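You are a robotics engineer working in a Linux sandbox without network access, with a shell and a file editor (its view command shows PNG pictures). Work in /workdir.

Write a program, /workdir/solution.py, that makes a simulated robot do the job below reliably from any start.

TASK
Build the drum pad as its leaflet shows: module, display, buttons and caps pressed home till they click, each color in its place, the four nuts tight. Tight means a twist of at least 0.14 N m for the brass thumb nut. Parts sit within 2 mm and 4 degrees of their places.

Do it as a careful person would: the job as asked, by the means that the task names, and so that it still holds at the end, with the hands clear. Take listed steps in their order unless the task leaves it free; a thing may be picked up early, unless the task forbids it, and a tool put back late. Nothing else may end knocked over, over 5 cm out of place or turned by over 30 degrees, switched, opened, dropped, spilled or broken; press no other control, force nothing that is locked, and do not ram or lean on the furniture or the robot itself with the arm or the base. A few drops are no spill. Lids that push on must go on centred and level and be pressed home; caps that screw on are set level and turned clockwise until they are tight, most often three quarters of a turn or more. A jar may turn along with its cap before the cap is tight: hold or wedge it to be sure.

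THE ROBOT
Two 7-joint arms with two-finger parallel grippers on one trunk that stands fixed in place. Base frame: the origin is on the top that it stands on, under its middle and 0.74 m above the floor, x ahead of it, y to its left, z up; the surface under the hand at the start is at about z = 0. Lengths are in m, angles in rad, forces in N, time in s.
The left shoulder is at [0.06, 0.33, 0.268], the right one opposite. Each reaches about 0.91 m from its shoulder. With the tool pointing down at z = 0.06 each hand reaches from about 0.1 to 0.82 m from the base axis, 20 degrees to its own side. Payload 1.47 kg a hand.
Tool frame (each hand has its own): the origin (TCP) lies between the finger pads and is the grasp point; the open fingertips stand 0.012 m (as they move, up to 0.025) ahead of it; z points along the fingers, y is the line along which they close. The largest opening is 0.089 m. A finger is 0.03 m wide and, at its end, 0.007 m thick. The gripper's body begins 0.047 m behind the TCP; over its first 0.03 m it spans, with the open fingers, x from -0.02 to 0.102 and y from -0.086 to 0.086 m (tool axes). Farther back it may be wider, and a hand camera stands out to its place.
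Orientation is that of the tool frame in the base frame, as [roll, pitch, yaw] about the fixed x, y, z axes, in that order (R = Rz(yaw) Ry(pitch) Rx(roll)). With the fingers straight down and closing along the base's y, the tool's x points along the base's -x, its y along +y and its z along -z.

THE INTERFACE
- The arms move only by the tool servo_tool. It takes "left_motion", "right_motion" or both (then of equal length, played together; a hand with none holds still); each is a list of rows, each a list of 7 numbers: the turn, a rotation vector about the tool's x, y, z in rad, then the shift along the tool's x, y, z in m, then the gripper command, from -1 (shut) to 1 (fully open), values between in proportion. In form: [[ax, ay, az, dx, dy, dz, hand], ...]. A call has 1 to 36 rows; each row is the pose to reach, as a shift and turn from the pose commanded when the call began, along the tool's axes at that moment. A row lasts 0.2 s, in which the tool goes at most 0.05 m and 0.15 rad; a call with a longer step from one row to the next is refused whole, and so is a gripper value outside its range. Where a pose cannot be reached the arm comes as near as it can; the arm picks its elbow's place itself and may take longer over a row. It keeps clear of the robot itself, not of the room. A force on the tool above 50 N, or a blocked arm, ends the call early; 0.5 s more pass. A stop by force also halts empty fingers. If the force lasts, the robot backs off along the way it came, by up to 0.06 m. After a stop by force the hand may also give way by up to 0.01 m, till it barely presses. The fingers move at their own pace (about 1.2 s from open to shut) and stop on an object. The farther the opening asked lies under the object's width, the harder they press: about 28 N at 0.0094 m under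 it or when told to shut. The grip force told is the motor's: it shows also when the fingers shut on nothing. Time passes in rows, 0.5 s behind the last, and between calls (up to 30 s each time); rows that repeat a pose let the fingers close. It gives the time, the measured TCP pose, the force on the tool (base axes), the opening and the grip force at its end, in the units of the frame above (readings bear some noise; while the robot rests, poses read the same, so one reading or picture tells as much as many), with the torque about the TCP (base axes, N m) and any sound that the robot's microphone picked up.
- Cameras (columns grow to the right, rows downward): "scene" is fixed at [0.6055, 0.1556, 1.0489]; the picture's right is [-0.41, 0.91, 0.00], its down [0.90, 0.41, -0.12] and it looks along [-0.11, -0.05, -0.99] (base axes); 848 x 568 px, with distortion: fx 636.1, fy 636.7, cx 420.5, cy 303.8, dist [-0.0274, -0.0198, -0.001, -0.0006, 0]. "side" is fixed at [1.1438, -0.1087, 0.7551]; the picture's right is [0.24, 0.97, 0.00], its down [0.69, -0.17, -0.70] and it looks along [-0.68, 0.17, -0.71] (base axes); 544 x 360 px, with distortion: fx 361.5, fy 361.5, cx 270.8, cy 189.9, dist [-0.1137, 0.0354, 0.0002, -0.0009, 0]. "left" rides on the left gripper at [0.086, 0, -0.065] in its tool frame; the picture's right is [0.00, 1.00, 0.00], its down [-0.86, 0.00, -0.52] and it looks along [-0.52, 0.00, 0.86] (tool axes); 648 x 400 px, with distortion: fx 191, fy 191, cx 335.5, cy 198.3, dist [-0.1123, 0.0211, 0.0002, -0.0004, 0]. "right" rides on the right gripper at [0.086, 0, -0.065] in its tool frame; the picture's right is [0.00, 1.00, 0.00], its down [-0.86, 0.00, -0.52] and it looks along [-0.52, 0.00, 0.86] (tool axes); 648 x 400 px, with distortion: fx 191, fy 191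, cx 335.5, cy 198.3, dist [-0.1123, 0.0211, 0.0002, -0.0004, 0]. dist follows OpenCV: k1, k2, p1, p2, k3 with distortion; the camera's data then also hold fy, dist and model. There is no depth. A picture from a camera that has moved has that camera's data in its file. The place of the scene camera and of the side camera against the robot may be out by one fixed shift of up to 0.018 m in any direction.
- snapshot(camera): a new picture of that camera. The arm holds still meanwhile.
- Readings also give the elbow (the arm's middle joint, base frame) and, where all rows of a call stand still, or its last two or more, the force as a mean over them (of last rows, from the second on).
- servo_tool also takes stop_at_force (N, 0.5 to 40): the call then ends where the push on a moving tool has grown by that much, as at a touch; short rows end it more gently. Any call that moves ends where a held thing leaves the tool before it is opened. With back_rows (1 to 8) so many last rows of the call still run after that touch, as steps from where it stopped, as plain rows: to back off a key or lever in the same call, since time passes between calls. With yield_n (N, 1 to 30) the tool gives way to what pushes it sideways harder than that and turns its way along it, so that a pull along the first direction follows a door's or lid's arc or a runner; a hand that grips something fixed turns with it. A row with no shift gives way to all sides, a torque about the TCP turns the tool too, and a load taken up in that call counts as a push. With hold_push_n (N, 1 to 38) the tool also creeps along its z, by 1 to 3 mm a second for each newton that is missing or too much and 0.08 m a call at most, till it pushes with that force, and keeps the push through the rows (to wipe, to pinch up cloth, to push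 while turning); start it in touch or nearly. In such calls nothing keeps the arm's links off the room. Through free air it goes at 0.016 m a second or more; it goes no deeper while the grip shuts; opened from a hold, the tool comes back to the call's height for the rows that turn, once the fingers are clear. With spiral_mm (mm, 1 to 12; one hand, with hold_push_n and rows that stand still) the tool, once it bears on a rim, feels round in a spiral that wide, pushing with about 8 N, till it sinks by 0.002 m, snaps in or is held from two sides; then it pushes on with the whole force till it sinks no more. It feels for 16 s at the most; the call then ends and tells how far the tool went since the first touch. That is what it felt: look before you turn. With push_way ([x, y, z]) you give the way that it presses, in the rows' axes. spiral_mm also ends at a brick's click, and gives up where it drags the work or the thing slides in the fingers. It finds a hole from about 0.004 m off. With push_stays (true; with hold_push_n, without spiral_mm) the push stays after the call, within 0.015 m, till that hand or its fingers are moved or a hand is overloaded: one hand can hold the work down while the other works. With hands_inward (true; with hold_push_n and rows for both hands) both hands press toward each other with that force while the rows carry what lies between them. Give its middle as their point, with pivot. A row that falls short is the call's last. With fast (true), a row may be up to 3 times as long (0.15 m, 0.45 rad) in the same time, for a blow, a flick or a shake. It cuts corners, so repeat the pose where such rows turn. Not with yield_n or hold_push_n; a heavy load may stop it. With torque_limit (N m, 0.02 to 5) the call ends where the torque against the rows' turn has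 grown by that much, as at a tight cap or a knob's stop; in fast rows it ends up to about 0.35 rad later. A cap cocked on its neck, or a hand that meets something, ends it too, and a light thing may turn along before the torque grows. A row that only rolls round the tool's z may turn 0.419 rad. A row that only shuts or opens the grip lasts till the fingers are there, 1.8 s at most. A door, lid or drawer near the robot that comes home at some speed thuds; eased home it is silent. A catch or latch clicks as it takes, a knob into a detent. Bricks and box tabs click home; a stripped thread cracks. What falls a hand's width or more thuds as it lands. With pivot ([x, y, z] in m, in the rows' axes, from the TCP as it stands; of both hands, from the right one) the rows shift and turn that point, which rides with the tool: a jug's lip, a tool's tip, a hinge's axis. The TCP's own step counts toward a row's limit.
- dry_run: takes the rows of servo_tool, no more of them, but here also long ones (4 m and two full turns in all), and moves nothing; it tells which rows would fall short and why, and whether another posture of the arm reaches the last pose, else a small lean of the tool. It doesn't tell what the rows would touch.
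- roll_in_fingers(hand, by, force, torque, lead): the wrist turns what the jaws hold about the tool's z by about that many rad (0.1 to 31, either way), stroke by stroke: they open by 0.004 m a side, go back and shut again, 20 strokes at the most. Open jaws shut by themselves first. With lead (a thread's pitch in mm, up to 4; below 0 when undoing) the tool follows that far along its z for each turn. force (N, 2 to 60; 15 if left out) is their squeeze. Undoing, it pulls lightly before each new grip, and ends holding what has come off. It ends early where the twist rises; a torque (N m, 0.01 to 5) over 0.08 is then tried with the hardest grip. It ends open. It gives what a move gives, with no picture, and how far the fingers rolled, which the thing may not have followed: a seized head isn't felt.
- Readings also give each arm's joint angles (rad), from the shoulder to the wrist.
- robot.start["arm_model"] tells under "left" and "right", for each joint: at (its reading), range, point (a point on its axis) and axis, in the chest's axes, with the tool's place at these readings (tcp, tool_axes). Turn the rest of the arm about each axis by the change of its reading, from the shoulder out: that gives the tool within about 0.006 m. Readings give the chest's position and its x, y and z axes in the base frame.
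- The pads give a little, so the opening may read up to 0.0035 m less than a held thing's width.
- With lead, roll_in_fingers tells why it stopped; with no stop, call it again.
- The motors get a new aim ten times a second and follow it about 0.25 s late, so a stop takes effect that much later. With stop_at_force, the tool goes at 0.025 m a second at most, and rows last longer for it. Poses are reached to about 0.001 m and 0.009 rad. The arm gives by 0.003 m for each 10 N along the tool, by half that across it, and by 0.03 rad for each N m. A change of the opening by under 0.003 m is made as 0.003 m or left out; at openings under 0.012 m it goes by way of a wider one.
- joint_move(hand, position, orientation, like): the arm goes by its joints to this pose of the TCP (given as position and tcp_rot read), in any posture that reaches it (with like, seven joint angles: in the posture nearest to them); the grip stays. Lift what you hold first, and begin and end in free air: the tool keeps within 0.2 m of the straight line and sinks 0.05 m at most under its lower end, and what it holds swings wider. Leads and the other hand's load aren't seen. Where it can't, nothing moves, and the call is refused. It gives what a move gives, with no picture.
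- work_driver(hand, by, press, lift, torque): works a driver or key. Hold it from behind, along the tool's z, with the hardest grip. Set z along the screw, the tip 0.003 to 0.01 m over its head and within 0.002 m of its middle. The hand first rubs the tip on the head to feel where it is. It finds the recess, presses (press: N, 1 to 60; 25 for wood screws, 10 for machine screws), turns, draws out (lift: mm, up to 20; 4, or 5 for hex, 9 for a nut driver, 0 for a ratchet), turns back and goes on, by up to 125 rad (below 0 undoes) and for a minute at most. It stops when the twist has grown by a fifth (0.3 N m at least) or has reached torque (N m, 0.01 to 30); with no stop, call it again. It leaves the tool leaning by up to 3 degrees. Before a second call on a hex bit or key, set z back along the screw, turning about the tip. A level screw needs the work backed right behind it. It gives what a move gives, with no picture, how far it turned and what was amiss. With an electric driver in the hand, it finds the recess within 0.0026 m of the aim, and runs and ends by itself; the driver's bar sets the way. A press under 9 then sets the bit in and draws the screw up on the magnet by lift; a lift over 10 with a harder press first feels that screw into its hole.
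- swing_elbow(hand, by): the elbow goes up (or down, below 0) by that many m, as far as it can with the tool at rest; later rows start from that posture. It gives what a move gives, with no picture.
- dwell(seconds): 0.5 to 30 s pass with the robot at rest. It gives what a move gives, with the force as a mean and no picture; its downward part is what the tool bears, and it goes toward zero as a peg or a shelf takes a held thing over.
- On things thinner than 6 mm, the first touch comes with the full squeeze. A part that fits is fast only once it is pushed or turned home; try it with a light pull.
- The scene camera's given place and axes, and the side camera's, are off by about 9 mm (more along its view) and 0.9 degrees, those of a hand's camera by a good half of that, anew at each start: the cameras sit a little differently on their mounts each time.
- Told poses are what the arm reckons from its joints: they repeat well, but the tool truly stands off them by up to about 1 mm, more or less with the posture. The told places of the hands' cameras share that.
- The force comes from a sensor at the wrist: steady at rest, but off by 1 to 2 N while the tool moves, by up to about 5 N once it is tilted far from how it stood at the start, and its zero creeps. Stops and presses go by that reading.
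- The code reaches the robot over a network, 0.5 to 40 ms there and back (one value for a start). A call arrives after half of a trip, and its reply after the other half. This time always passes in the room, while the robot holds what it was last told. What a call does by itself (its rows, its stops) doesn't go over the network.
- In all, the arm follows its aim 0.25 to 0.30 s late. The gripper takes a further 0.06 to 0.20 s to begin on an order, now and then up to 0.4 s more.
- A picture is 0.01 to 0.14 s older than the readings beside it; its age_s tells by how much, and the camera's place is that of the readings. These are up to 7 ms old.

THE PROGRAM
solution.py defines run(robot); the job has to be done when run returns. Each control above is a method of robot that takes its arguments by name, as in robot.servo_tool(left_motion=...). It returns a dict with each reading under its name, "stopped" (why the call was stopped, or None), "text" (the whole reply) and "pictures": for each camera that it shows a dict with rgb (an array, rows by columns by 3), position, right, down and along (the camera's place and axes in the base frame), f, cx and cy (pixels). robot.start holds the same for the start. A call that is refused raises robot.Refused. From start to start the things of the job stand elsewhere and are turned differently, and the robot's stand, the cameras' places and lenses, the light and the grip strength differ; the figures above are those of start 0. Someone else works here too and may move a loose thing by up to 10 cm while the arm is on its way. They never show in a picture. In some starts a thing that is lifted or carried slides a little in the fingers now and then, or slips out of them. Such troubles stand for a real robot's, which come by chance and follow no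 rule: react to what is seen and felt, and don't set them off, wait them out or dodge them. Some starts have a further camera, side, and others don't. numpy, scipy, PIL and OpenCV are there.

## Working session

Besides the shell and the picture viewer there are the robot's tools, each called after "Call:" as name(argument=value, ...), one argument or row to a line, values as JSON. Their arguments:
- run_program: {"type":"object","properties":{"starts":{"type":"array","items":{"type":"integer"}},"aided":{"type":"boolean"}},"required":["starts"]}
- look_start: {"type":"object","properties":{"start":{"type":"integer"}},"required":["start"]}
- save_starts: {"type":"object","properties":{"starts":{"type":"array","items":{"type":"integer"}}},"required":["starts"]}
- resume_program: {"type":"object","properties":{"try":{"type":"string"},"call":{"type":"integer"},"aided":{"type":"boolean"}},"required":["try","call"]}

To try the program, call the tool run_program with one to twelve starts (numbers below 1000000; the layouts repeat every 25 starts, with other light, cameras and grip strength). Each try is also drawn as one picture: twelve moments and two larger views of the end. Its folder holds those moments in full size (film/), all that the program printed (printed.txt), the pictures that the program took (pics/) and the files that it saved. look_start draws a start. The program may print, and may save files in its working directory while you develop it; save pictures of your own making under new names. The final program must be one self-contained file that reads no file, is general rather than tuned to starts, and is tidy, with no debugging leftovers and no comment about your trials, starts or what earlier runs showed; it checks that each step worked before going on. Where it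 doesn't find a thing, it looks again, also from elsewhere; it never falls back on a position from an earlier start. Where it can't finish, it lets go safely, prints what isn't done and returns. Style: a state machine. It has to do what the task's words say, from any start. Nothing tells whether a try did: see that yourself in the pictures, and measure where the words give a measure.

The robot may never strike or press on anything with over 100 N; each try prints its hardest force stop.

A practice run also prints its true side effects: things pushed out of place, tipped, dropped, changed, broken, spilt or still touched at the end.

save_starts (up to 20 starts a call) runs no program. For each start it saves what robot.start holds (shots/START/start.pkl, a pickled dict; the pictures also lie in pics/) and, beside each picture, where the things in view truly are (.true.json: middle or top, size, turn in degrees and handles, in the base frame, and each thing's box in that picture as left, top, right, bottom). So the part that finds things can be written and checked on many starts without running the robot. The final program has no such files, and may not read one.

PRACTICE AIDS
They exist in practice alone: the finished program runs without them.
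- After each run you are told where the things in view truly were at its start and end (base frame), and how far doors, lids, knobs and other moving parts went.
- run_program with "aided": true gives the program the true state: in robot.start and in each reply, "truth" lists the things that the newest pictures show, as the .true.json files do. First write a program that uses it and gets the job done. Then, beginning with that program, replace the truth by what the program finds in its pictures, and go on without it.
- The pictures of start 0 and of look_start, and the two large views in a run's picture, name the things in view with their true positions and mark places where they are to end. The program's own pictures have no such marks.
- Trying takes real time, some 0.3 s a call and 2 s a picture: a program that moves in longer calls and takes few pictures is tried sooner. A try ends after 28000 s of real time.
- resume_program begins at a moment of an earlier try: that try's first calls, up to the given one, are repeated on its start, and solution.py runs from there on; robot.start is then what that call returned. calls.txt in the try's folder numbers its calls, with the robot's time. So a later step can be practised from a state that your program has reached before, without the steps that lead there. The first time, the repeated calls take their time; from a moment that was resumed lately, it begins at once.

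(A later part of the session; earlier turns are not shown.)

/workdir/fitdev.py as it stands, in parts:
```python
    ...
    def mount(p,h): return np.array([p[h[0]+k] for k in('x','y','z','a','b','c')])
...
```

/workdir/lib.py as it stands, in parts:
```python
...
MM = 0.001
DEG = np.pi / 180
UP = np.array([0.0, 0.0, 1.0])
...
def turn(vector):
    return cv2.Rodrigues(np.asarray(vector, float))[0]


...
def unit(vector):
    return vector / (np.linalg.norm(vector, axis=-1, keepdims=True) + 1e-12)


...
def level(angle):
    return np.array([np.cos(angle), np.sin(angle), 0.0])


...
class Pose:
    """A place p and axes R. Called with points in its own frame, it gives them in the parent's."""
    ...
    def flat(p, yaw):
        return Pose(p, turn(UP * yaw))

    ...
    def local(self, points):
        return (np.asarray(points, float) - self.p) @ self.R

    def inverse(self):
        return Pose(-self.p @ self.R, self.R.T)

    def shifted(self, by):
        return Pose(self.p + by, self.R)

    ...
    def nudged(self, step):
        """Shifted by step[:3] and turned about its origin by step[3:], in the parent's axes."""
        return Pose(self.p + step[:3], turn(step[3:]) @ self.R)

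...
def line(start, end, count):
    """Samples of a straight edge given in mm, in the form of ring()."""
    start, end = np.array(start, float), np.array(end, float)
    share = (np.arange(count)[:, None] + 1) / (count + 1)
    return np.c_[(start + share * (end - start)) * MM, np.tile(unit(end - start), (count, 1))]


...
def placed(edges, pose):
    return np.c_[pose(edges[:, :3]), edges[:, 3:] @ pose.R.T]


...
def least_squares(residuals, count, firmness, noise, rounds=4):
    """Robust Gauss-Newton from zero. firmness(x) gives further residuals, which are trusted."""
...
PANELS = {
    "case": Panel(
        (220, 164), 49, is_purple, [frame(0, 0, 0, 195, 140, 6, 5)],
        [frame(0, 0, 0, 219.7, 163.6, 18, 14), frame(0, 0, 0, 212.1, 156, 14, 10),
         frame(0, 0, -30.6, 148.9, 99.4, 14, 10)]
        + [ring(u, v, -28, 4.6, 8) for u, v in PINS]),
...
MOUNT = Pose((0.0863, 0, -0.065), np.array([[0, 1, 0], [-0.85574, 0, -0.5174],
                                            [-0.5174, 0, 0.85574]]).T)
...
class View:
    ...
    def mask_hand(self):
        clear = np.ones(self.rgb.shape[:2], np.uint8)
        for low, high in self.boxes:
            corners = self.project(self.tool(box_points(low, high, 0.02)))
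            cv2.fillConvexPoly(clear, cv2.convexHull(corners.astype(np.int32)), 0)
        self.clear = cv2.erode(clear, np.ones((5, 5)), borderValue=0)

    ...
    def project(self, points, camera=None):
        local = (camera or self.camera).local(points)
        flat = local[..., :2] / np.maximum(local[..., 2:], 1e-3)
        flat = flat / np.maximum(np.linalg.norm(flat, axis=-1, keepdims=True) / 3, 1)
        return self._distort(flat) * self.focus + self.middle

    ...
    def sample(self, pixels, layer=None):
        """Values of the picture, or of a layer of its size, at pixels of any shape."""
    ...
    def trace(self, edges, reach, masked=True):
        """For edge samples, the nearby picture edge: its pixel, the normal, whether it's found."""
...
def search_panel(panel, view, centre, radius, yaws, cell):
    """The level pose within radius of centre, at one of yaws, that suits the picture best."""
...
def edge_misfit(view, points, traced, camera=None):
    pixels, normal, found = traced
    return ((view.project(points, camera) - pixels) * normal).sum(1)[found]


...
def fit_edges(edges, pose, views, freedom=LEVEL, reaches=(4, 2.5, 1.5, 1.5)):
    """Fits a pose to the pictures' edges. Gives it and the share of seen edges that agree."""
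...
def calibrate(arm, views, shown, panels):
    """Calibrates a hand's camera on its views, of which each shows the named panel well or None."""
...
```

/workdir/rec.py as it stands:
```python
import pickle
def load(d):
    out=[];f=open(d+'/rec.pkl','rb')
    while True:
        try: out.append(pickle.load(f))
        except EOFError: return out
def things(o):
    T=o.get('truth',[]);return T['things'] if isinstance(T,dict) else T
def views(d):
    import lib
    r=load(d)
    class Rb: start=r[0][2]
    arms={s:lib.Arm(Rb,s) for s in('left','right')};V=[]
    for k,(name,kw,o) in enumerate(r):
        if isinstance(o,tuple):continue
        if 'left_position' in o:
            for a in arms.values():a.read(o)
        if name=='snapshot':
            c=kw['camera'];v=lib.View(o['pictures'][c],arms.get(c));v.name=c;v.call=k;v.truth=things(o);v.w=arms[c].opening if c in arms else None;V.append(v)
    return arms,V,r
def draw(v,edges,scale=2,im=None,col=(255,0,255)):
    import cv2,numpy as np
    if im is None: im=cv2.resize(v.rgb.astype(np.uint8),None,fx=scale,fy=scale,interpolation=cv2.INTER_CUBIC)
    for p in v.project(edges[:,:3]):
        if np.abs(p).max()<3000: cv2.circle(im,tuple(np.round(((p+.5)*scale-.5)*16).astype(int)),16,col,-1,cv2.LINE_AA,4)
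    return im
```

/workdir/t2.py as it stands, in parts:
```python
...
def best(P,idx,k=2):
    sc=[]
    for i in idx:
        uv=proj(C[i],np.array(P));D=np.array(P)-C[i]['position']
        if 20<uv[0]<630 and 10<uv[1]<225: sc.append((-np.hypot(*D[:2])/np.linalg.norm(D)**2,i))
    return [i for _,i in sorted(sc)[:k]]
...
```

```bash
cd /workdir; for d in runs/014*; do echo $d $(grep wall $d/out.txt | cut -c12-16); grep -E "PROBE|leant|False|no view|swing|REFUSED" $d/out.txt | cut -c1-170; done
```

```text
runs/014_start25 7270. 7489.
   #43 40.7 servo_tool {'the right upper arm leant on something, up to 16 N': ''}
PROBE right -0.1 0.7 True [-0.168  1.009  0.14   0.881 -0.126  1.26   0.051]
   #44 42.2 servo_tool {'the right upper arm leant on something, up to 21 N': ''}
   #57 53.1 servo_tool {'the right upper arm leant on something, up to 17 N': ''}
PROBE right 0.2 0.7 True [ 0.098  1.011  0.215  0.888 -0.188  1.258  0.073]
   #58 54.7 servo_tool {'the right upper arm leant on something, up to 11 N': ''}
   #72 66.5 servo_tool {'the right upper arm leant on something, up to 41 N': ''}
PROBE right 0.5 0.71 True [ 0.38   1.107  0.311  0.723 -0.283  1.34   0.089]
   #73 68.1 servo_tool {'the right upper arm leant on something, up to 28 N': ''}
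   #76 74.9 swing_elbow {'left hand out of reach, approached as far as the arm can': 'row 1'}
   #79 79.2 swing_elbow {'left hand out of reach, approached as far as the arm can': 'row 1'}
   #87 86.9 swing_elbow {'left hand out of reach, approached as far as the arm can': 'row 1'}
   #90 89.4 swing_elbow {'left hand out of reach, approached as far as the arm can': 'row 1'}
survey5 left False dt 2.5 err [25.  23.8  2.4] [-0.004 -0.001 -0.114] q [ 1.66  1.36 -1.73  1.88 -1.82 -1.65  3.06] dq [ 0.8   1.38 -1.73 -0.47 -1.82 -2.46  1.92]
   #93 93.1 swing_elbow {'left hand out of reach, approached as far as the arm can': 'row 1'}
   #96 96.1 swing_elbow {'left hand out of reach, approached as far as the arm can': 'row 1'}
   #99 98.7 swing_elbow {'left hand out of reach, approached as far as the arm can': 'row 1'}
B left False dt 2.6 err [-24.7  15.3  16.4] [-0.002 -0.003  0.402] q [ 0.69  1.29 -0.82  0.48 -2.36 -1.51  2.65] dq [ 0.14  0.71 -0.82 -1.17 -2.36 -2.41  3.34]
   #102 103.1 swing_elbow {'left hand out of reach, approached as far as the arm can': 'row 1'}
   #105 105.6 swing_elbow {'left hand out of reach, approached as far as the arm can': 'row 1'}
   #108 108.9 swing_elbow {'left hand out of reach, approached as far as the arm can': 'row 1'}
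   #111 112.2 swing_elbow {'left hand out of reach, approached as far as the arm can': 'row 1'}
no view left A
   #114 115.0 swing_elbow {'left hand out of reach, approached as far as the arm can': 'row 1'}
   #119 119.8 swing_elbow {'left hand out of reach, approached as far as the arm can': 'row 1'}
PROBE left -0.55 0.73 False [ 0.695  1.396 -1.3    0.407 -1.885 -1.611  2.871]
   #137 139.3 swing_elbow {'left hand out of reach, approached as far as the arm can': 'row 1'}
home left False dt 4.6 err [-122.9   94.3   -8.7] [-0.007 -0.014 -0.022] q [ 1.6   0.31 -2.79  1.98 -3.02 -1.45  2.33] dq [ 2.03  1.01 -2.79 -0.28 -3.02 -3.03  2.33]
runs/014_start27 7263. 7479.
   #23 26.4 servo_tool {'the right upper arm leant on something, up to 15 N': ''}
   #24 27.4 swing_elbow {'right hand out of reach, approached as far as the arm can': 'row 1', 'the right upper arm leant on something, up to 8 N': ''}
   #51 49.1 servo_tool {'the right upper arm leant on something, up to 6 N': ''}
PROBE right -0.1 0.67 True [-0.169  0.827  0.108  1.199 -0.087  1.115  0.042]
   #64 63.1 servo_tool {'the right upper arm leant on something, up to 9 N': ''}
PROBE right 0.2 0.69 True [ 0.099  0.941  0.187  1.011 -0.159  1.201  0.07 ]
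   #65 64.5 servo_tool {'the right upper arm leant on something, up to 7 N': ''}
   #77 74.0 servo_tool {'the right upper arm leant on something, up to 11 N': ''}
PROBE right 0.5 0.69 True [ 0.346  0.955  0.291  1.002 -0.253  1.215  0.112]
   #78 75.5 servo_tool {'the right upper arm leant on something, up to 8 N': ''}
   #81 81.1 swing_elbow {'left hand out of reach, approached as far as the arm can': 'row 1'}
PROBE left -0.55 0.73 False [ 0.546  1.25   0.019  0.442 -0.017  1.452  0.005]
home left False dt 2.5 err [-8.2  5.4 -1. ] [-0.005 -0.002 -0.005] q [ 0.02 -0.76 -0.3   2.26 -0.2   1.62  0.22] dq [ 0.46 -0.07 -0.3   0.01 -0.2   0.04  0.22]
runs/014_start29 7236. 7467.
   #54 54.6 servo_tool {'the right upper arm leant on something, up to 21 N': ''}
PROBE right -0.1 0.71 True [-0.003  1.082 -0.236  0.756  0.213  1.316 -0.073]
   #55 56.2 servo_tool {'the right upper arm leant on something, up to 17 N': ''}
   #70 68.9 servo_tool {'the right upper arm leant on something, up to 30 N': ''}
PROBE right 0.2 0.72 True [ 0.236  1.243 -0.152  0.45   0.145  1.449 -0.031]
   #71 70.6 servo_tool {'the right upper arm leant on something, up to 25 N': ''}
PROBE right 0.5 0.73 False [ 0.518  1.216 -0.07   0.501  0.066  1.422 -0.014]
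home right False dt 2.4 err [-9.2 -5.2 -1.2] [-0.002 -0.002  0.   ] q [ 0.07 -0.78 -0.33  2.27 -0.23  1.62  0.26] dq [ 0.51 -0.09 -0.33  0.01 -0.23  0.04  0.26]
PROBE left -0.55 0.73 False [ 0.552  1.267 -0.01   0.407  0.009  1.468  0.   ]
home left False dt 2.4 err [-9.9  4.8  0.3] [-0.001 -0.    -0.   ] q [ 0.06 -0.78 -0.32  2.26 -0.22  1.63  0.25] dq [ 0.49 -0.08 -0.32  0.   -0.22  0.05  0.25]
runs/014_start30 7232. 7457.
   #27 29.0 servo_tool {'the right upper arm leant on something, up to 16 N': ''}
   #29 31.8 servo_tool {'the right upper arm leant on something, up to 12 N': ''}
   #55 51.7 servo_tool {'the right upper arm leant on something, up to 25 N': ''}
PROBE right -0.1 0.72 True [-0.103  1.218  0.003  0.496 -0.003  1.424  0.002]
PROBE right 0.2 0.73 False [ 0.178  1.236  0.087  0.468 -0.086  1.438  0.019]
PROBE right 0.5 0.73 False [ 0.459  1.241  0.171  0.464 -0.162  1.44   0.04 ]
home right False dt 2.5 err [-10.9  -3.7  -1.4] [ 0.002 -0.004 -0.004] q [-0.14 -0.75 -0.2   2.28 -0.13  1.6   0.14] dq [ 0.3  -0.05 -0.2   0.02 -0.13  0.02  0.15]
PROBE left -0.55 0.73 False [ 0.515  1.264  0.162  0.421 -0.155  1.463  0.031]
home left False dt 2.4 err [-8.5  5.  -0.4] [ 0.001  0.001 -0.002] q [-0.18 -0.73 -0.18  2.27 -0.12  1.6   0.12] dq [ 0.26 -0.04 -0.18  0.01 -0.12  0.02  0.12]
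runs/014_start31 7196. 7412.
   #52 47.7 servo_tool {'the right upper arm leant on something, up to 15 N': ''}
PROBE right -0.1 0.69 True [ 0.028  0.944 -0.239  1.011  0.209  1.206 -0.089]
   #53 49.2 servo_tool {'the right upper arm leant on something, up to 14 N': ''}
   #66 59.9 servo_tool {'the right upper arm leant on something, up to 16 N': ''}
PROBE right 0.2 0.7 True [ 0.274  1.005 -0.157  0.892  0.14   1.251 -0.052]
   #67 61.6 servo_tool {'the right upper arm leant on something, up to 18 N': ''}
   #82 73.8 servo_tool {'the right upper arm leant on something, up to 17 N': ''}
PROBE right 0.5 0.72 True [ 0.515  1.234 -0.061  0.469  0.058  1.438 -0.01 ]
PROBE left -0.55 0.73 False [ 0.501  1.271  0.248  0.41  -0.243  1.47   0.051]
home left False dt 2.6 err [-8.8  5.5 -0.4] [ 0.001 -0.002  0.002] q [-0.38 -0.72 -0.05  2.27 -0.04  1.59  0.02] dq [ 0.06 -0.02 -0.05  0.01 -0.04  0.01  0.02]
runs/014_start34 7229. 7452.
   #27 28.9 servo_tool {'stopped': 'stopped in row 3 (right hand): the arm was blocked (upper arm on something outside); the c', 'the right upper arm leant on something, 
B right False dt 1.2 err [-6.5 -1.3  1.6] [ 0.026 -0.028 -0.037] q [ 0.13  1.02  0.46  0.98 -0.41  1.18 -0.05] dq [-0.24 -0.06  0.46  0.19 -0.41 -0.09  0.2 ]
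   #29 31.0 servo_tool {'the right upper arm leant on something, up to 15 N': ''}
   #46 45.7 servo_tool {'the right upper arm leant on something, up to 30 N': ''}
PROBE right -0.1 0.71 True [-0.202  1.079  0.246  0.77  -0.222  1.304  0.077]
   #47 48.0 servo_tool {'the right upper arm leant on something, up to 27 N': ''}
   #60 61.2 servo_tool {'the right upper arm leant on something, up to 10 N': ''}
PROBE right 0.2 0.7 True [ 0.037  1.014  0.34   0.909 -0.302  1.25   0.117]
   #61 63.6 servo_tool {'the right upper arm leant on something, up to 8 N': ''}
   #75 76.9 servo_tool {'the right upper arm leant on something, up to 36 N': ''}
PROBE right 0.5 0.71 True [ 0.333  1.098  0.417  0.768 -0.382  1.321  0.131]
   #76 78.7 servo_tool {'the right upper arm leant on something, up to 27 N': ''}
home right False dt 2.4 err [-1.7  0.2 -4.2] [ 0.002 -0.011 -0.002] q [-0.59 -0.72  0.09  2.28  0.07  1.57 -0.08] dq [-0.15 -0.02  0.09  0.02  0.07 -0.01 -0.08]
   #79 84.5 swing_elbow {'left hand out of reach, approached as far as the arm can': 'row 1'}
PROBE left -0.55 0.73 False [ 0.634  1.251 -0.365  0.459  0.347  1.456 -0.075]
home left False dt 2.4 err [-9.3  5.7 -0.3] [ 0.002 -0.009 -0.002] q [ 0.41 -0.89 -0.49  2.25 -0.38  1.7   0.46] dq [ 0.85 -0.2  -0.49 -0.01 -0.38  0.12  0.46]
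runs/014_start35 7199. 7410.
   #51 48.1 servo_tool {'the right upper arm leant on something, up to 11 N': ''}
PROBE right -0.1 0.68 True [-0.175  0.888  0.129  1.1   -0.103  1.162  0.049]
   #52 50.2 servo_tool {'the right upper arm leant on something, up to 12 N': ''}
   #64 60.0 servo_tool {'the right upper arm leant on something, up to 16 N': ''}
PROBE right 0.2 0.69 True [ 0.091  0.948  0.204  0.998 -0.173  1.211  0.073]
   #65 61.3 servo_tool {'the right upper arm leant on something, up to 16 N': ''}
   #77 71.0 servo_tool {'the right upper arm leant on something, up to 7 N': ''}
PROBE right 0.5 0.69 True [ 0.339  0.956  0.305  1.002 -0.264  1.215  0.11 ]
   #78 72.4 servo_tool {'the right upper arm leant on something, up to 7 N': ''}
PROBE left -0.55 0.73 False [ 0.602  1.257 -0.243  0.435  0.234  1.461 -0.051]
home left False dt 2.4 err [-8.7  5.5 -0.3] [-0.005 -0.002  0.004] q [ 0.22 -0.81 -0.41  2.26 -0.29  1.65  0.34] dq [ 0.65 -0.12 -0.41 -0.   -0.29  0.07  0.34]
runs/014_start36 7266. 7474.
   #49 46.9 servo_tool {'the right upper arm leant on something, up to 21 N': ''}
PROBE right -0.1 0.7 True [-0.016  1.004 -0.178  0.897  0.161  1.253 -0.063]
   #50 48.6 servo_tool {'the right upper arm leant on something, up to 19 N': ''}
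   #64 59.9 servo_tool {'the right upper arm leant on something, up to 18 N': ''}
PROBE right 0.2 0.71 True [ 0.227  1.082 -0.065  0.745  0.059  1.318 -0.016]
   #65 61.4 servo_tool {'the right upper arm leant on something, up to 11 N': ''}
   #80 73.8 servo_tool {'stopped': 'stopped in row 1 (right hand): the arm was blocked (upper arm on something outside); the c', 'the right upper arm leant on something, 
PROBE right 0.5 0.72 True [ 0.496  1.192  0.014  0.55  -0.01   1.403  0.005]
PROBE left -0.55 0.73 False [ 0.499  1.286  0.278  0.387 -0.265  1.482  0.052]
home left False dt 2.3 err [-7.8  4.  -1.7] [-0.001  0.004 -0.003] q [-0.3  -0.72 -0.1   2.27 -0.06  1.59  0.05] dq [ 0.13 -0.02 -0.1   0.01 -0.06  0.01  0.05]
runs/014_start37 7223. 7441.
   #23 24.6 servo_tool {'the right upper arm leant on something, up to 16 N': ''}
   #24 25.7 swing_elbow {'right hand out of reach, approached as far as the arm can': 'row 1', 'the right upper arm leant on something, up to 14 N': ''}
   #53 46.8 servo_tool {'the right upper arm leant on something, up to 6 N': ''}
PROBE right -0.1 0.69 True [-0.059  0.941 -0.077  1.002  0.068  1.203 -0.028]
   #54 48.3 servo_tool {'the right upper arm leant on something, up to 7 N': ''}
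   #67 60.2 servo_tool {'the right upper arm leant on something, up to 28 N': ''}
PROBE right 0.2 0.7 True [ 0.187  0.997  0.026  0.894 -0.019  1.246  0.012]
   #68 62.0 servo_tool {'the right upper arm leant on something, up to 27 N': ''}
   #81 72.4 servo_tool {'the right upper arm leant on something, up to 18 N': ''}
PROBE right 0.5 0.7 True [ 0.438  0.997  0.124  0.902 -0.108  1.244  0.044]
   #82 74.1 servo_tool {'the right upper arm leant on something, up to 14 N': ''}
PROBE left -0.55 0.73 False [ 0.508  1.239  0.173  0.466 -0.161  1.445  0.037]
home left False dt 2.3 err [-9.2  4.8 -1. ] [-0.003  0.002 -0.002] q [-0.15 -0.74 -0.2   2.27 -0.13  1.6   0.14] dq [ 0.29 -0.04 -0.2   0.01 -0.13  0.02  0.14]
runs/014_start38 7257. 7467.
   #53 49.9 servo_tool {'the right upper arm leant on something, up to 23 N': ''}
PROBE right -0.1 0.7 True [-0.127  0.998  0.056  0.894 -0.047  1.248  0.019]
   #54 51.5 servo_tool {'the right upper arm leant on something, up to 24 N': ''}
   #68 63.2 servo_tool {'the right upper arm leant on something, up to 19 N': ''}
PROBE right 0.2 0.71 True [ 0.143  1.08   0.136  0.75  -0.122  1.312  0.044]
   #69 64.8 servo_tool {'the right upper arm leant on something, up to 12 N': ''}
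   #84 77.4 servo_tool {'stopped': 'stopped in row 1 (right hand): the arm was blocked (upper arm on something outside); the c', 'the right upper arm leant on something, 
PROBE right 0.5 0.72 True [ 0.438  1.229  0.23   0.487 -0.218  1.438  0.052]
   #85 79.1 servo_tool {'the right upper arm leant on something, up to 13 N': ''}
PROBE left -0.55 0.73 False [ 0.485  1.272  0.302  0.417 -0.291  1.47   0.056]
home left False dt 2.3 err [-7.7  5.2 -0.7] [ 0.002 -0.003  0.002] q [-0.41 -0.72 -0.03  2.27 -0.02  1.58  0.  ] dq [ 0.02 -0.02 -0.03  0.01 -0.02  0.    0.  ]
runs/014_start47 7196. 7420.
   #52 46.7 servo_tool {'the right upper arm leant on something, up to 16 N': ''}
PROBE right -0.1 0.69 True [-0.126  0.929  0.049  1.019 -0.045  1.19   0.023]
   #53 48.2 servo_tool {'the right upper arm leant on something, up to 16 N': ''}
   #66 59.1 servo_tool {'the right upper arm leant on something, up to 26 N': ''}
PROBE right 0.2 0.7 True [ 0.134  0.993  0.134  0.909 -0.12   1.241  0.052]
   #67 60.8 servo_tool {'the right upper arm leant on something, up to 23 N': ''}
   #82 73.3 servo_tool {'stopped': 'stopped in row 1 (right hand): the arm was blocked (upper arm on something outside); the c', 'the right upper arm leant on something, 
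PROBE right 0.5 0.72 True [ 0.429  1.147  0.211  0.627 -0.195  1.372  0.054]
PROBE left -0.55 0.73 False [ 0.483  1.257  0.291  0.447 -0.279  1.461  0.059]
home left False dt 2.4 err [-8.3  5.1 -0.3] [-0.002  0.003  0.002] q [-0.29 -0.72 -0.11  2.26 -0.07  1.59  0.07] dq [ 0.15 -0.02 -0.11  0.01 -0.07  0.01  0.07]
runs/014_start48 7200. 7406.
   #44 42.9 servo_tool {'the right upper arm leant on something, up to 9 N': ''}
PROBE right -0.1 0.69 True [-0.234  0.948  0.251  1.009 -0.216  1.208  0.094]
   #45 44.4 servo_tool {'the right upper arm leant on something, up to 10 N': ''}
   #58 56.5 servo_tool {'the right upper arm leant on something, up to 14 N': ''}
PROBE right 0.2 0.7 True [ 0.045  1.028  0.335  0.876 -0.297  1.276  0.112]
   #59 58.9 servo_tool {'the right upper arm leant on something, up to 8 N': ''}
   #74 72.6 servo_tool {'stopped': 'stopped in row 1 (right hand): the arm was blocked (upper arm on something outside); the c', 'the right upper arm leant on something, 
PROBE right 0.5 0.72 True [ 0.372  1.143  0.401  0.637 -0.367  1.408  0.108]
PROBE left -0.55 0.73 False [ 0.532  1.262  0.096  0.417 -0.094  1.463  0.017]
home left False dt 2.3 err [-8.2  4.7 -0.7] [-0.003 -0.007 -0.001] q [-0.07 -0.75 -0.24  2.27 -0.16  1.6   0.18] dq [ 0.36 -0.05 -0.24  0.01 -0.16  0.02  0.18]
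```

```bash
cd /workdir
cat > cal.py <<'EOF'
import rec,glob,pickle,os
from lib import *
def coarse(scene):
    case=search_panel(PANELS['case'],scene,(0.45,0),0.35,np.arange(0,180,4)*DEG,4*MM)
    if case.R[:2,1]@case.p[:2]>0: case=Pose.flat(case.p,case.yaw+np.pi)
    P={'case':case}
    for n in('board','plate'):P[n]=search_panel(PANELS[n],scene,case.p,0.42,case.yaw+np.array([-4,0,4,176,180,184])*DEG,3*MM)
    return P
def get(d,verbose=False):
    arms,V,r=rec.views(d);scene=V[0];P=coarse(scene);W={}
    for side,own in(('right','plate'),('left','board')):
        a=arms[side];vs=[v for v in V if v.name==side and v.w>0.085][1:]
        Q,m=calibrate(a,vs,[own]*2+[None]*(len(vs)-4)+['case']*2,P)
        if side=='left':
            off=W['case'].p-Q['case'].p;a.bias=a.bias+off;W['board']=Q['board'].shifted(off)
        else:W.update(Q)
        if verbose:print(d[-7:],side,len(vs),m.round(2),((a.mount.p-MOUNT.p)/MM).round(1),(a.bias/MM).round(1),{n:(*(q.p[:2]/MM).round(1).tolist(),round(q.yaw/DEG,2)) for n,q in Q.items() if n!='case'})
    for v in V:v.mask_hand()
    return arms,V,r,P,W
EOF
cat > t.py <<'EOF'
from cal import *
import vis
from scipy.optimize import least_squares as lsq
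def sheet(W,d,h): return np.vstack([line((-W/2,0,2),(W/2,0,2),20),line((-W/2,d,h),(W/2,d,h),20),line((-W/2,0,2),(-W/2,d,h),14),line((W/2,0,2),(W/2,d,h),14)])
ims=[];out={}
for d in sorted(glob.glob('runs/014*')):
    arms,V,r,P,Wd=get(d,True);scene=V[0]
    E=np.vstack([placed(PANELS[n].edges,Wd['case'].inverse()*Wd[n]) for n in Wd])
    A=np.array([Wd[n].p for n in Wd]);B=np.array([P[n].p for n in Wd]);a=A[:,0]+1j*A[:,1];b=B[:,0]+1j*B[:,1];k=np.vdot(a-a.mean(),b-b.mean())
    T=Pose.flat(P['case'].p,Wd['case'].yaw+np.angle(k))
    T,sh=fit_edges(E,T,[scene],np.array([.03,.03,.03,.03,.03,.1]),(8,6,4,3,2,1.5,1.5));scene.told=Wd['case']*T.inverse()*scene.told
    case=Wd['case'];E=sheet(423,150,264);pts=E[:,:3];c=pts.mean(0);inn=pts+unit(c-pts)*0.008;ou=pts-unit(c-pts)*0.010
    v=scene;white=v.rgb.min(2);best=(-1e9,)
    U,Vv=np.meshgrid(np.arange(-.25,.25,.006),np.arange(.125,.3,.004));O=case(np.c_[U.ravel(),Vv.ravel(),0*U.ravel()]);O[:,2]=0
    for a in np.arange(-30,31,1.5):
        R=turn(UP*(case.yaw+a*DEG));pi=v.project(O[:,None]+inn@R.T);po=v.project(O[:,None]+ou@R.T)
        ok=(pi.min(-1)>2)&(po.min(-1)>2)&(pi[...,1]<565)&(po[...,1]<565)
        sc=(np.clip(v.sample(pi,white)-v.sample(po,white),-40,50)*ok).sum(1);k=sc.argmax()
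        if sc[k]>best[0]:best=(sc[k],Pose(O[k],R))
    L=best[1];dim=np.array([423,150,264.]);vs=V[:10]
    for reach in(6,4,3,2):
        tr=[v.trace(placed(sheet(*dim),L),reach) for v in vs]
        def res(x):
            p=L.nudged(np.r_[x[:2],0,0,0,x[2]])(sheet(*(dim+x[3:]*1000))[:,:3]);return np.concatenate([edge_misfit(v,p,t) for v,t in zip(vs,tr)])
        x=least_squares(res,6,lambda x:x/0.02,0.2+reach/5);L=L.nudged(np.r_[x[:2],0,0,0,x[2]]);dim=dim+x[3:]*1000
    print('  scene share',round(sh,2),'leaflet moved',((L.p-best[1].p)/MM).round(0),'dim',dim.round(0),'uv',(case.local(L.p)[:2]/MM).round(),round((L.yaw-case.yaw)/DEG,1));out[d]=(L.p,L.yaw,dim)
    if len(ims)<6:ims+=[rec.draw(v,placed(sheet(*dim),L),1) for v in V[:3]]
pickle.dump(out,open('leaf.pkl','wb'));vis.sheet(ims,3,'v/a.png',0.7)
EOF
python t.py
```

```text
start25 right 7 0.29 [ 4.3  6.6 -7.8] [0.  0.  0.7] {'plate': (618.9, -244.1, 135.04)}
start25 left 7 0.25 [-5.1  1.9  3.1] [ 0.2 -0.4  0.7] {'board': (193.2, 158.1, 135.02)}
  scene share 0.95 leaflet moved [-1.  4.  0.] dim [421. 149. 265.] uv [-73. 207.] -13.7
start27 right 7 0.31 [ 1.2  1.6 -5.7] [0.  0.  0.8] {'plate': (619.1, -314.5, 135.36)}
start27 left 7 0.27 [0.6 3.7 4.2] [1.3 0.4 0.2] {'board': (192.1, 86.9, 134.95)}
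  scene share 0.97 leaflet moved [2. 1. 0.] dim [421. 152. 264.] uv [-11. 155.] -0.2
start29 right 7 0.3 [-2.1 -1.3  5.6] [0. 0. 0.] {'plate': (465.3, -409.5, 90.05)}
start29 left 7 0.27 [-2.4  3.7  2.5] [-0.2  0.1  0.4] {'board': (448.2, 175.1, 90.0)}
  scene share 0.95 leaflet moved [ 1. -6.  0.] dim [421. 147. 268.] uv [-52. 144.] 0.4
start30 right 7 0.31 [ 2.2 -6.4  1.5] [0.  0.  0.6] {'plate': (464.9, -409.9, 90.02)}
start30 left 7 0.3 [-1.7  1.4  6. ] [-0.6  0.1  0.8] {'board': (448.0, 175.0, 90.1)}
  scene share 0.76 leaflet moved [ 3. -1.  0.] dim [423. 144. 271.] uv [ 79. 158.] -4.2
start31 right 7 0.32 [-1.6  2.8  2. ] [0.  0.  0.6] {'plate': (464.6, -410.9, 89.97)}
start31 left 7 0.28 [ 1.7 -1.   0.9] [ 0.7 -0.9  1.4] {'board': (447.5, 174.9, 90.02)}
  scene share 0.97 leaflet moved [2. 2. 0.] dim [422. 147. 268.] uv [ 58. 163.] -3.9
start34 right 7 0.28 [2.8 0.8 5.9] [ 0.   0.  -0.2] {'plate': (618.8, -243.8, 135.05)}
start34 left 7 0.29 [-4.4 -1.6 -1.6] [-0.4 -0.   0.6] {'board': (193.0, 157.8, 135.09)}
  scene share 0.96 leaflet moved [1. 2. 0.] dim [420. 146. 280.] uv [ 14. 187.] -7.9
start35 right 7 0.33 [-4.9  3.   0.9] [0.  0.  0.9] {'plate': (464.1, -309.7, 90.14)}
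start35 left 7 0.29 [ 1.6 -6.3 -0. ] [-1.2  0.1  1.2] {'board': (448.2, 275.1, 89.98)}
  scene share 0.8 leaflet moved [0. 5. 0.] dim [417. 141. 268.] uv [-35. 177.] -3.4
start36 right 7 0.33 [ 5.5  3.1 -6. ] [0.  0.  0.6] {'plate': (465.1, -410.2, 89.97)}
start36 left 7 0.27 [-1.2 -1.7  5.4] [-0.1 -0.1  0.7] {'board': (448.0, 174.9, 90.07)}
  scene share 0.97 leaflet moved [ 4. -5.  0.] dim [421. 145. 269.] uv [-123.  161.] 2.8
start37 right 7 0.37 [ 0.  -1.2 -0.7] [0. 0. 0.] {'plate': (618.9, -313.3, 135.16)}
start37 left 7 0.24 [ 8.3  0.2 -2.1] [-1.   1.1 -0. ] {'board': (193.7, 86.5, 135.09)}
  scene share 0.96 leaflet moved [-0.  3.  0.] dim [423. 153. 262.] uv [-74. 155.] 0.0
start38 right 7 0.28 [ 3.4 -2.6  2. ] [0.  0.  0.2] {'plate': (465.2, -510.5, 90.01)}
start38 left 7 0.3 [-1.6  0.  -2.8] [0.8 0.9 0.4] {'board': (448.3, 74.1, 89.91)}
  scene share 0.97 leaflet moved [ 0. -1.  0.] dim [421. 145. 269.] uv [ 91. 153.] -0.4
start47 right 7 0.32 [-0.5  3.7  2.3] [0.  0.  0.5] {'plate': (464.5, -410.3, 90.05)}
start47 left 7 0.28 [ 2.3 -0.8 -4.5] [-0.5 -0.4  0.7] {'board': (448.3, 175.0, 90.08)}
  scene share 0.95 leaflet moved [-1.  4.  0.] dim [421. 144. 269.] uv [ 48. 178.] 1.3
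start48 right 7 0.32 [-3.8  0.3 -6.6] [0.  0.  0.9] {'plate': (464.8, -410.1, 90.02)}
start48 left 7 0.3 [-4.5 -3.1  5.2] [0.1 0.6 0.4] {'board': (448.1, 174.6, 89.83)}
  scene share 0.94 leaflet moved [ 3. -1.  0.] dim [421. 148. 268.] uv [-95. 150.] -2.2
```

View /workdir/v/a.png

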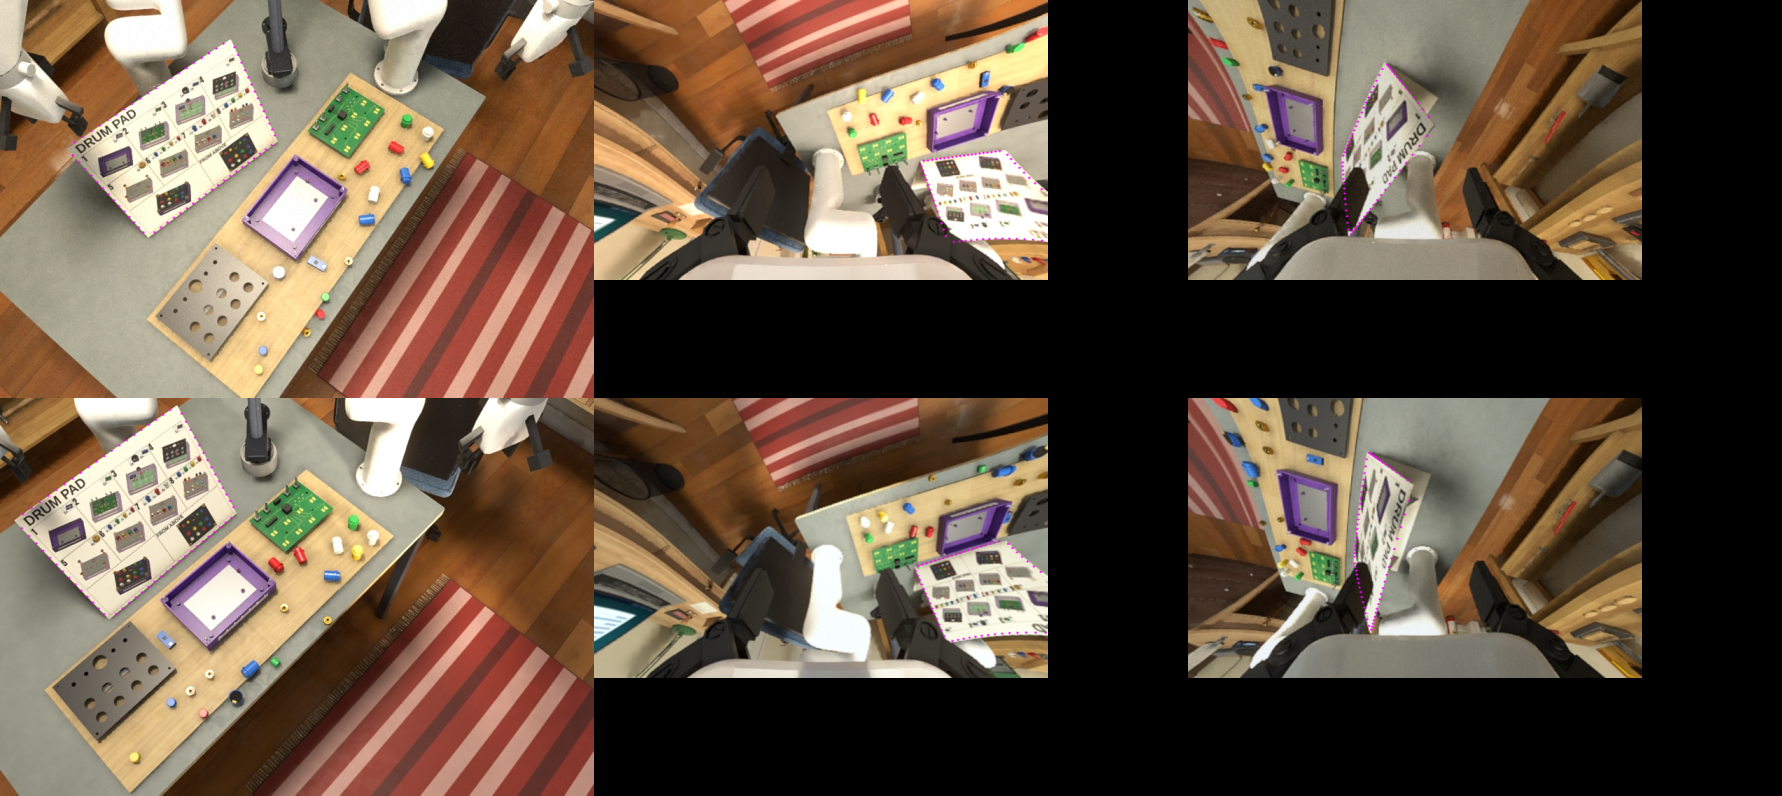

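```bash
cd /workdir; cat > t2.py <<'EOF'
import rec,glob,pickle,numpy as np,cv2
from lib import *
leaf=pickle.load(open('leaf.pkl','rb'));data=[]
for d in sorted(leaf):
    r=rec.load(d);p,yaw,dim=leaf[d];L=Pose.flat(p,yaw);top=L(line((-211,146,268),(211,146,268),200)[:,:3])
    prev=False
    for k,(n,kw,o) in enumerate(r):
        if n!='servo_tool':continue
        side='right' if 'right_motion' in kw else 'left';q=o[side+'_joint angles'];sg=1 if side=='right' else -1
        hit='leant' in o['text'];az=sg*q[0];ax=np.sin(q[1])*level(az)+np.cos(q[1])*UP;lat=level(az+np.pi/2);un=np.cross(lat,ax)
        loc=(top-[0.06,-0.33*sg,0.268])@np.array([un,lat,ax]).T
        if not hit: data.append((0,side,d,k,loc))
        elif not prev and len(kw[side+'_motion'])==1: data.append((1,side,d,k,loc))
        prev=hit
pickle.dump(data,open('v/contact.pkl','wb'))
im=np.full((700,1400,3),255,np.uint8)
for h in(0,1):
  for hit,side,d,k,loc in data:
    if hit!=h:continue
    m=(loc[:,2]>0.0)&(loc[:,2]<0.25)
    if m.sum()<2:continue
    P=np.c_[loc[m,1]*4000+700,loc[m,0]*4000+100].astype(np.int32)
    cv2.polylines(im,[P],False,(0,0,255) if hit else ((0,160,0) if side=='right' else (255,150,0)),1)
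for x in range(-15,16):cv2.line(im,(700+x*40,95),(700+x*40,105),(0,0,0),1+(x%5==0))
for y in range(0,15):cv2.line(im,(695,100+y*40),(705,100+y*40),(0,0,0),1+(y%5==0))
cv2.imwrite('v/a.png',im)
for y0 in(0,-0.01,-0.02,-0.03,0.01,0.02):
    D=[(h,np.linalg.norm(np.c_[l[:,0],l[:,1]-y0,np.minimum(l[:,2],0)],axis=1).min()) for h,s,d,k,l in data if s=='right']
    print(y0,'hit',np.sort([x for h,x in D if h]).round(3)[[0,3,15,-4,-2,-1]],'free',np.sort([x for h,x in D if not h]).round(3)[[0,1,3,10,30]])
print('left free',np.sort([np.linalg.norm(np.c_[l[:,:2],np.minimum(l[:,2],0)],axis=1).min() for h,s,d,k,l in data if s=='left'])[:5])
EOF
python t2.py
```

```text
0 hit [0.045 0.049 0.073 0.098 0.109 0.116] free [0.053 0.053 0.058 0.066 0.076]
-0.01 hit [0.044 0.051 0.074 0.105 0.118 0.126] free [0.051 0.052 0.059 0.066 0.075]
-0.02 hit [0.043 0.052 0.078 0.114 0.128 0.135] free [0.049 0.05  0.057 0.066 0.076]
-0.03 hit [0.041 0.05  0.083 0.122 0.137 0.145] free [0.047 0.048 0.055 0.064 0.077]
0.01 hit [0.043 0.049 0.069 0.09  0.1   0.106] free [0.055 0.055 0.056 0.068 0.075]
0.02 hit [0.042 0.051 0.067 0.083 0.092 0.097] free [0.051 0.053 0.057 0.069 0.075]
left free [0.08055772 0.08695026 0.08705598 0.08706337 0.09927472]
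```

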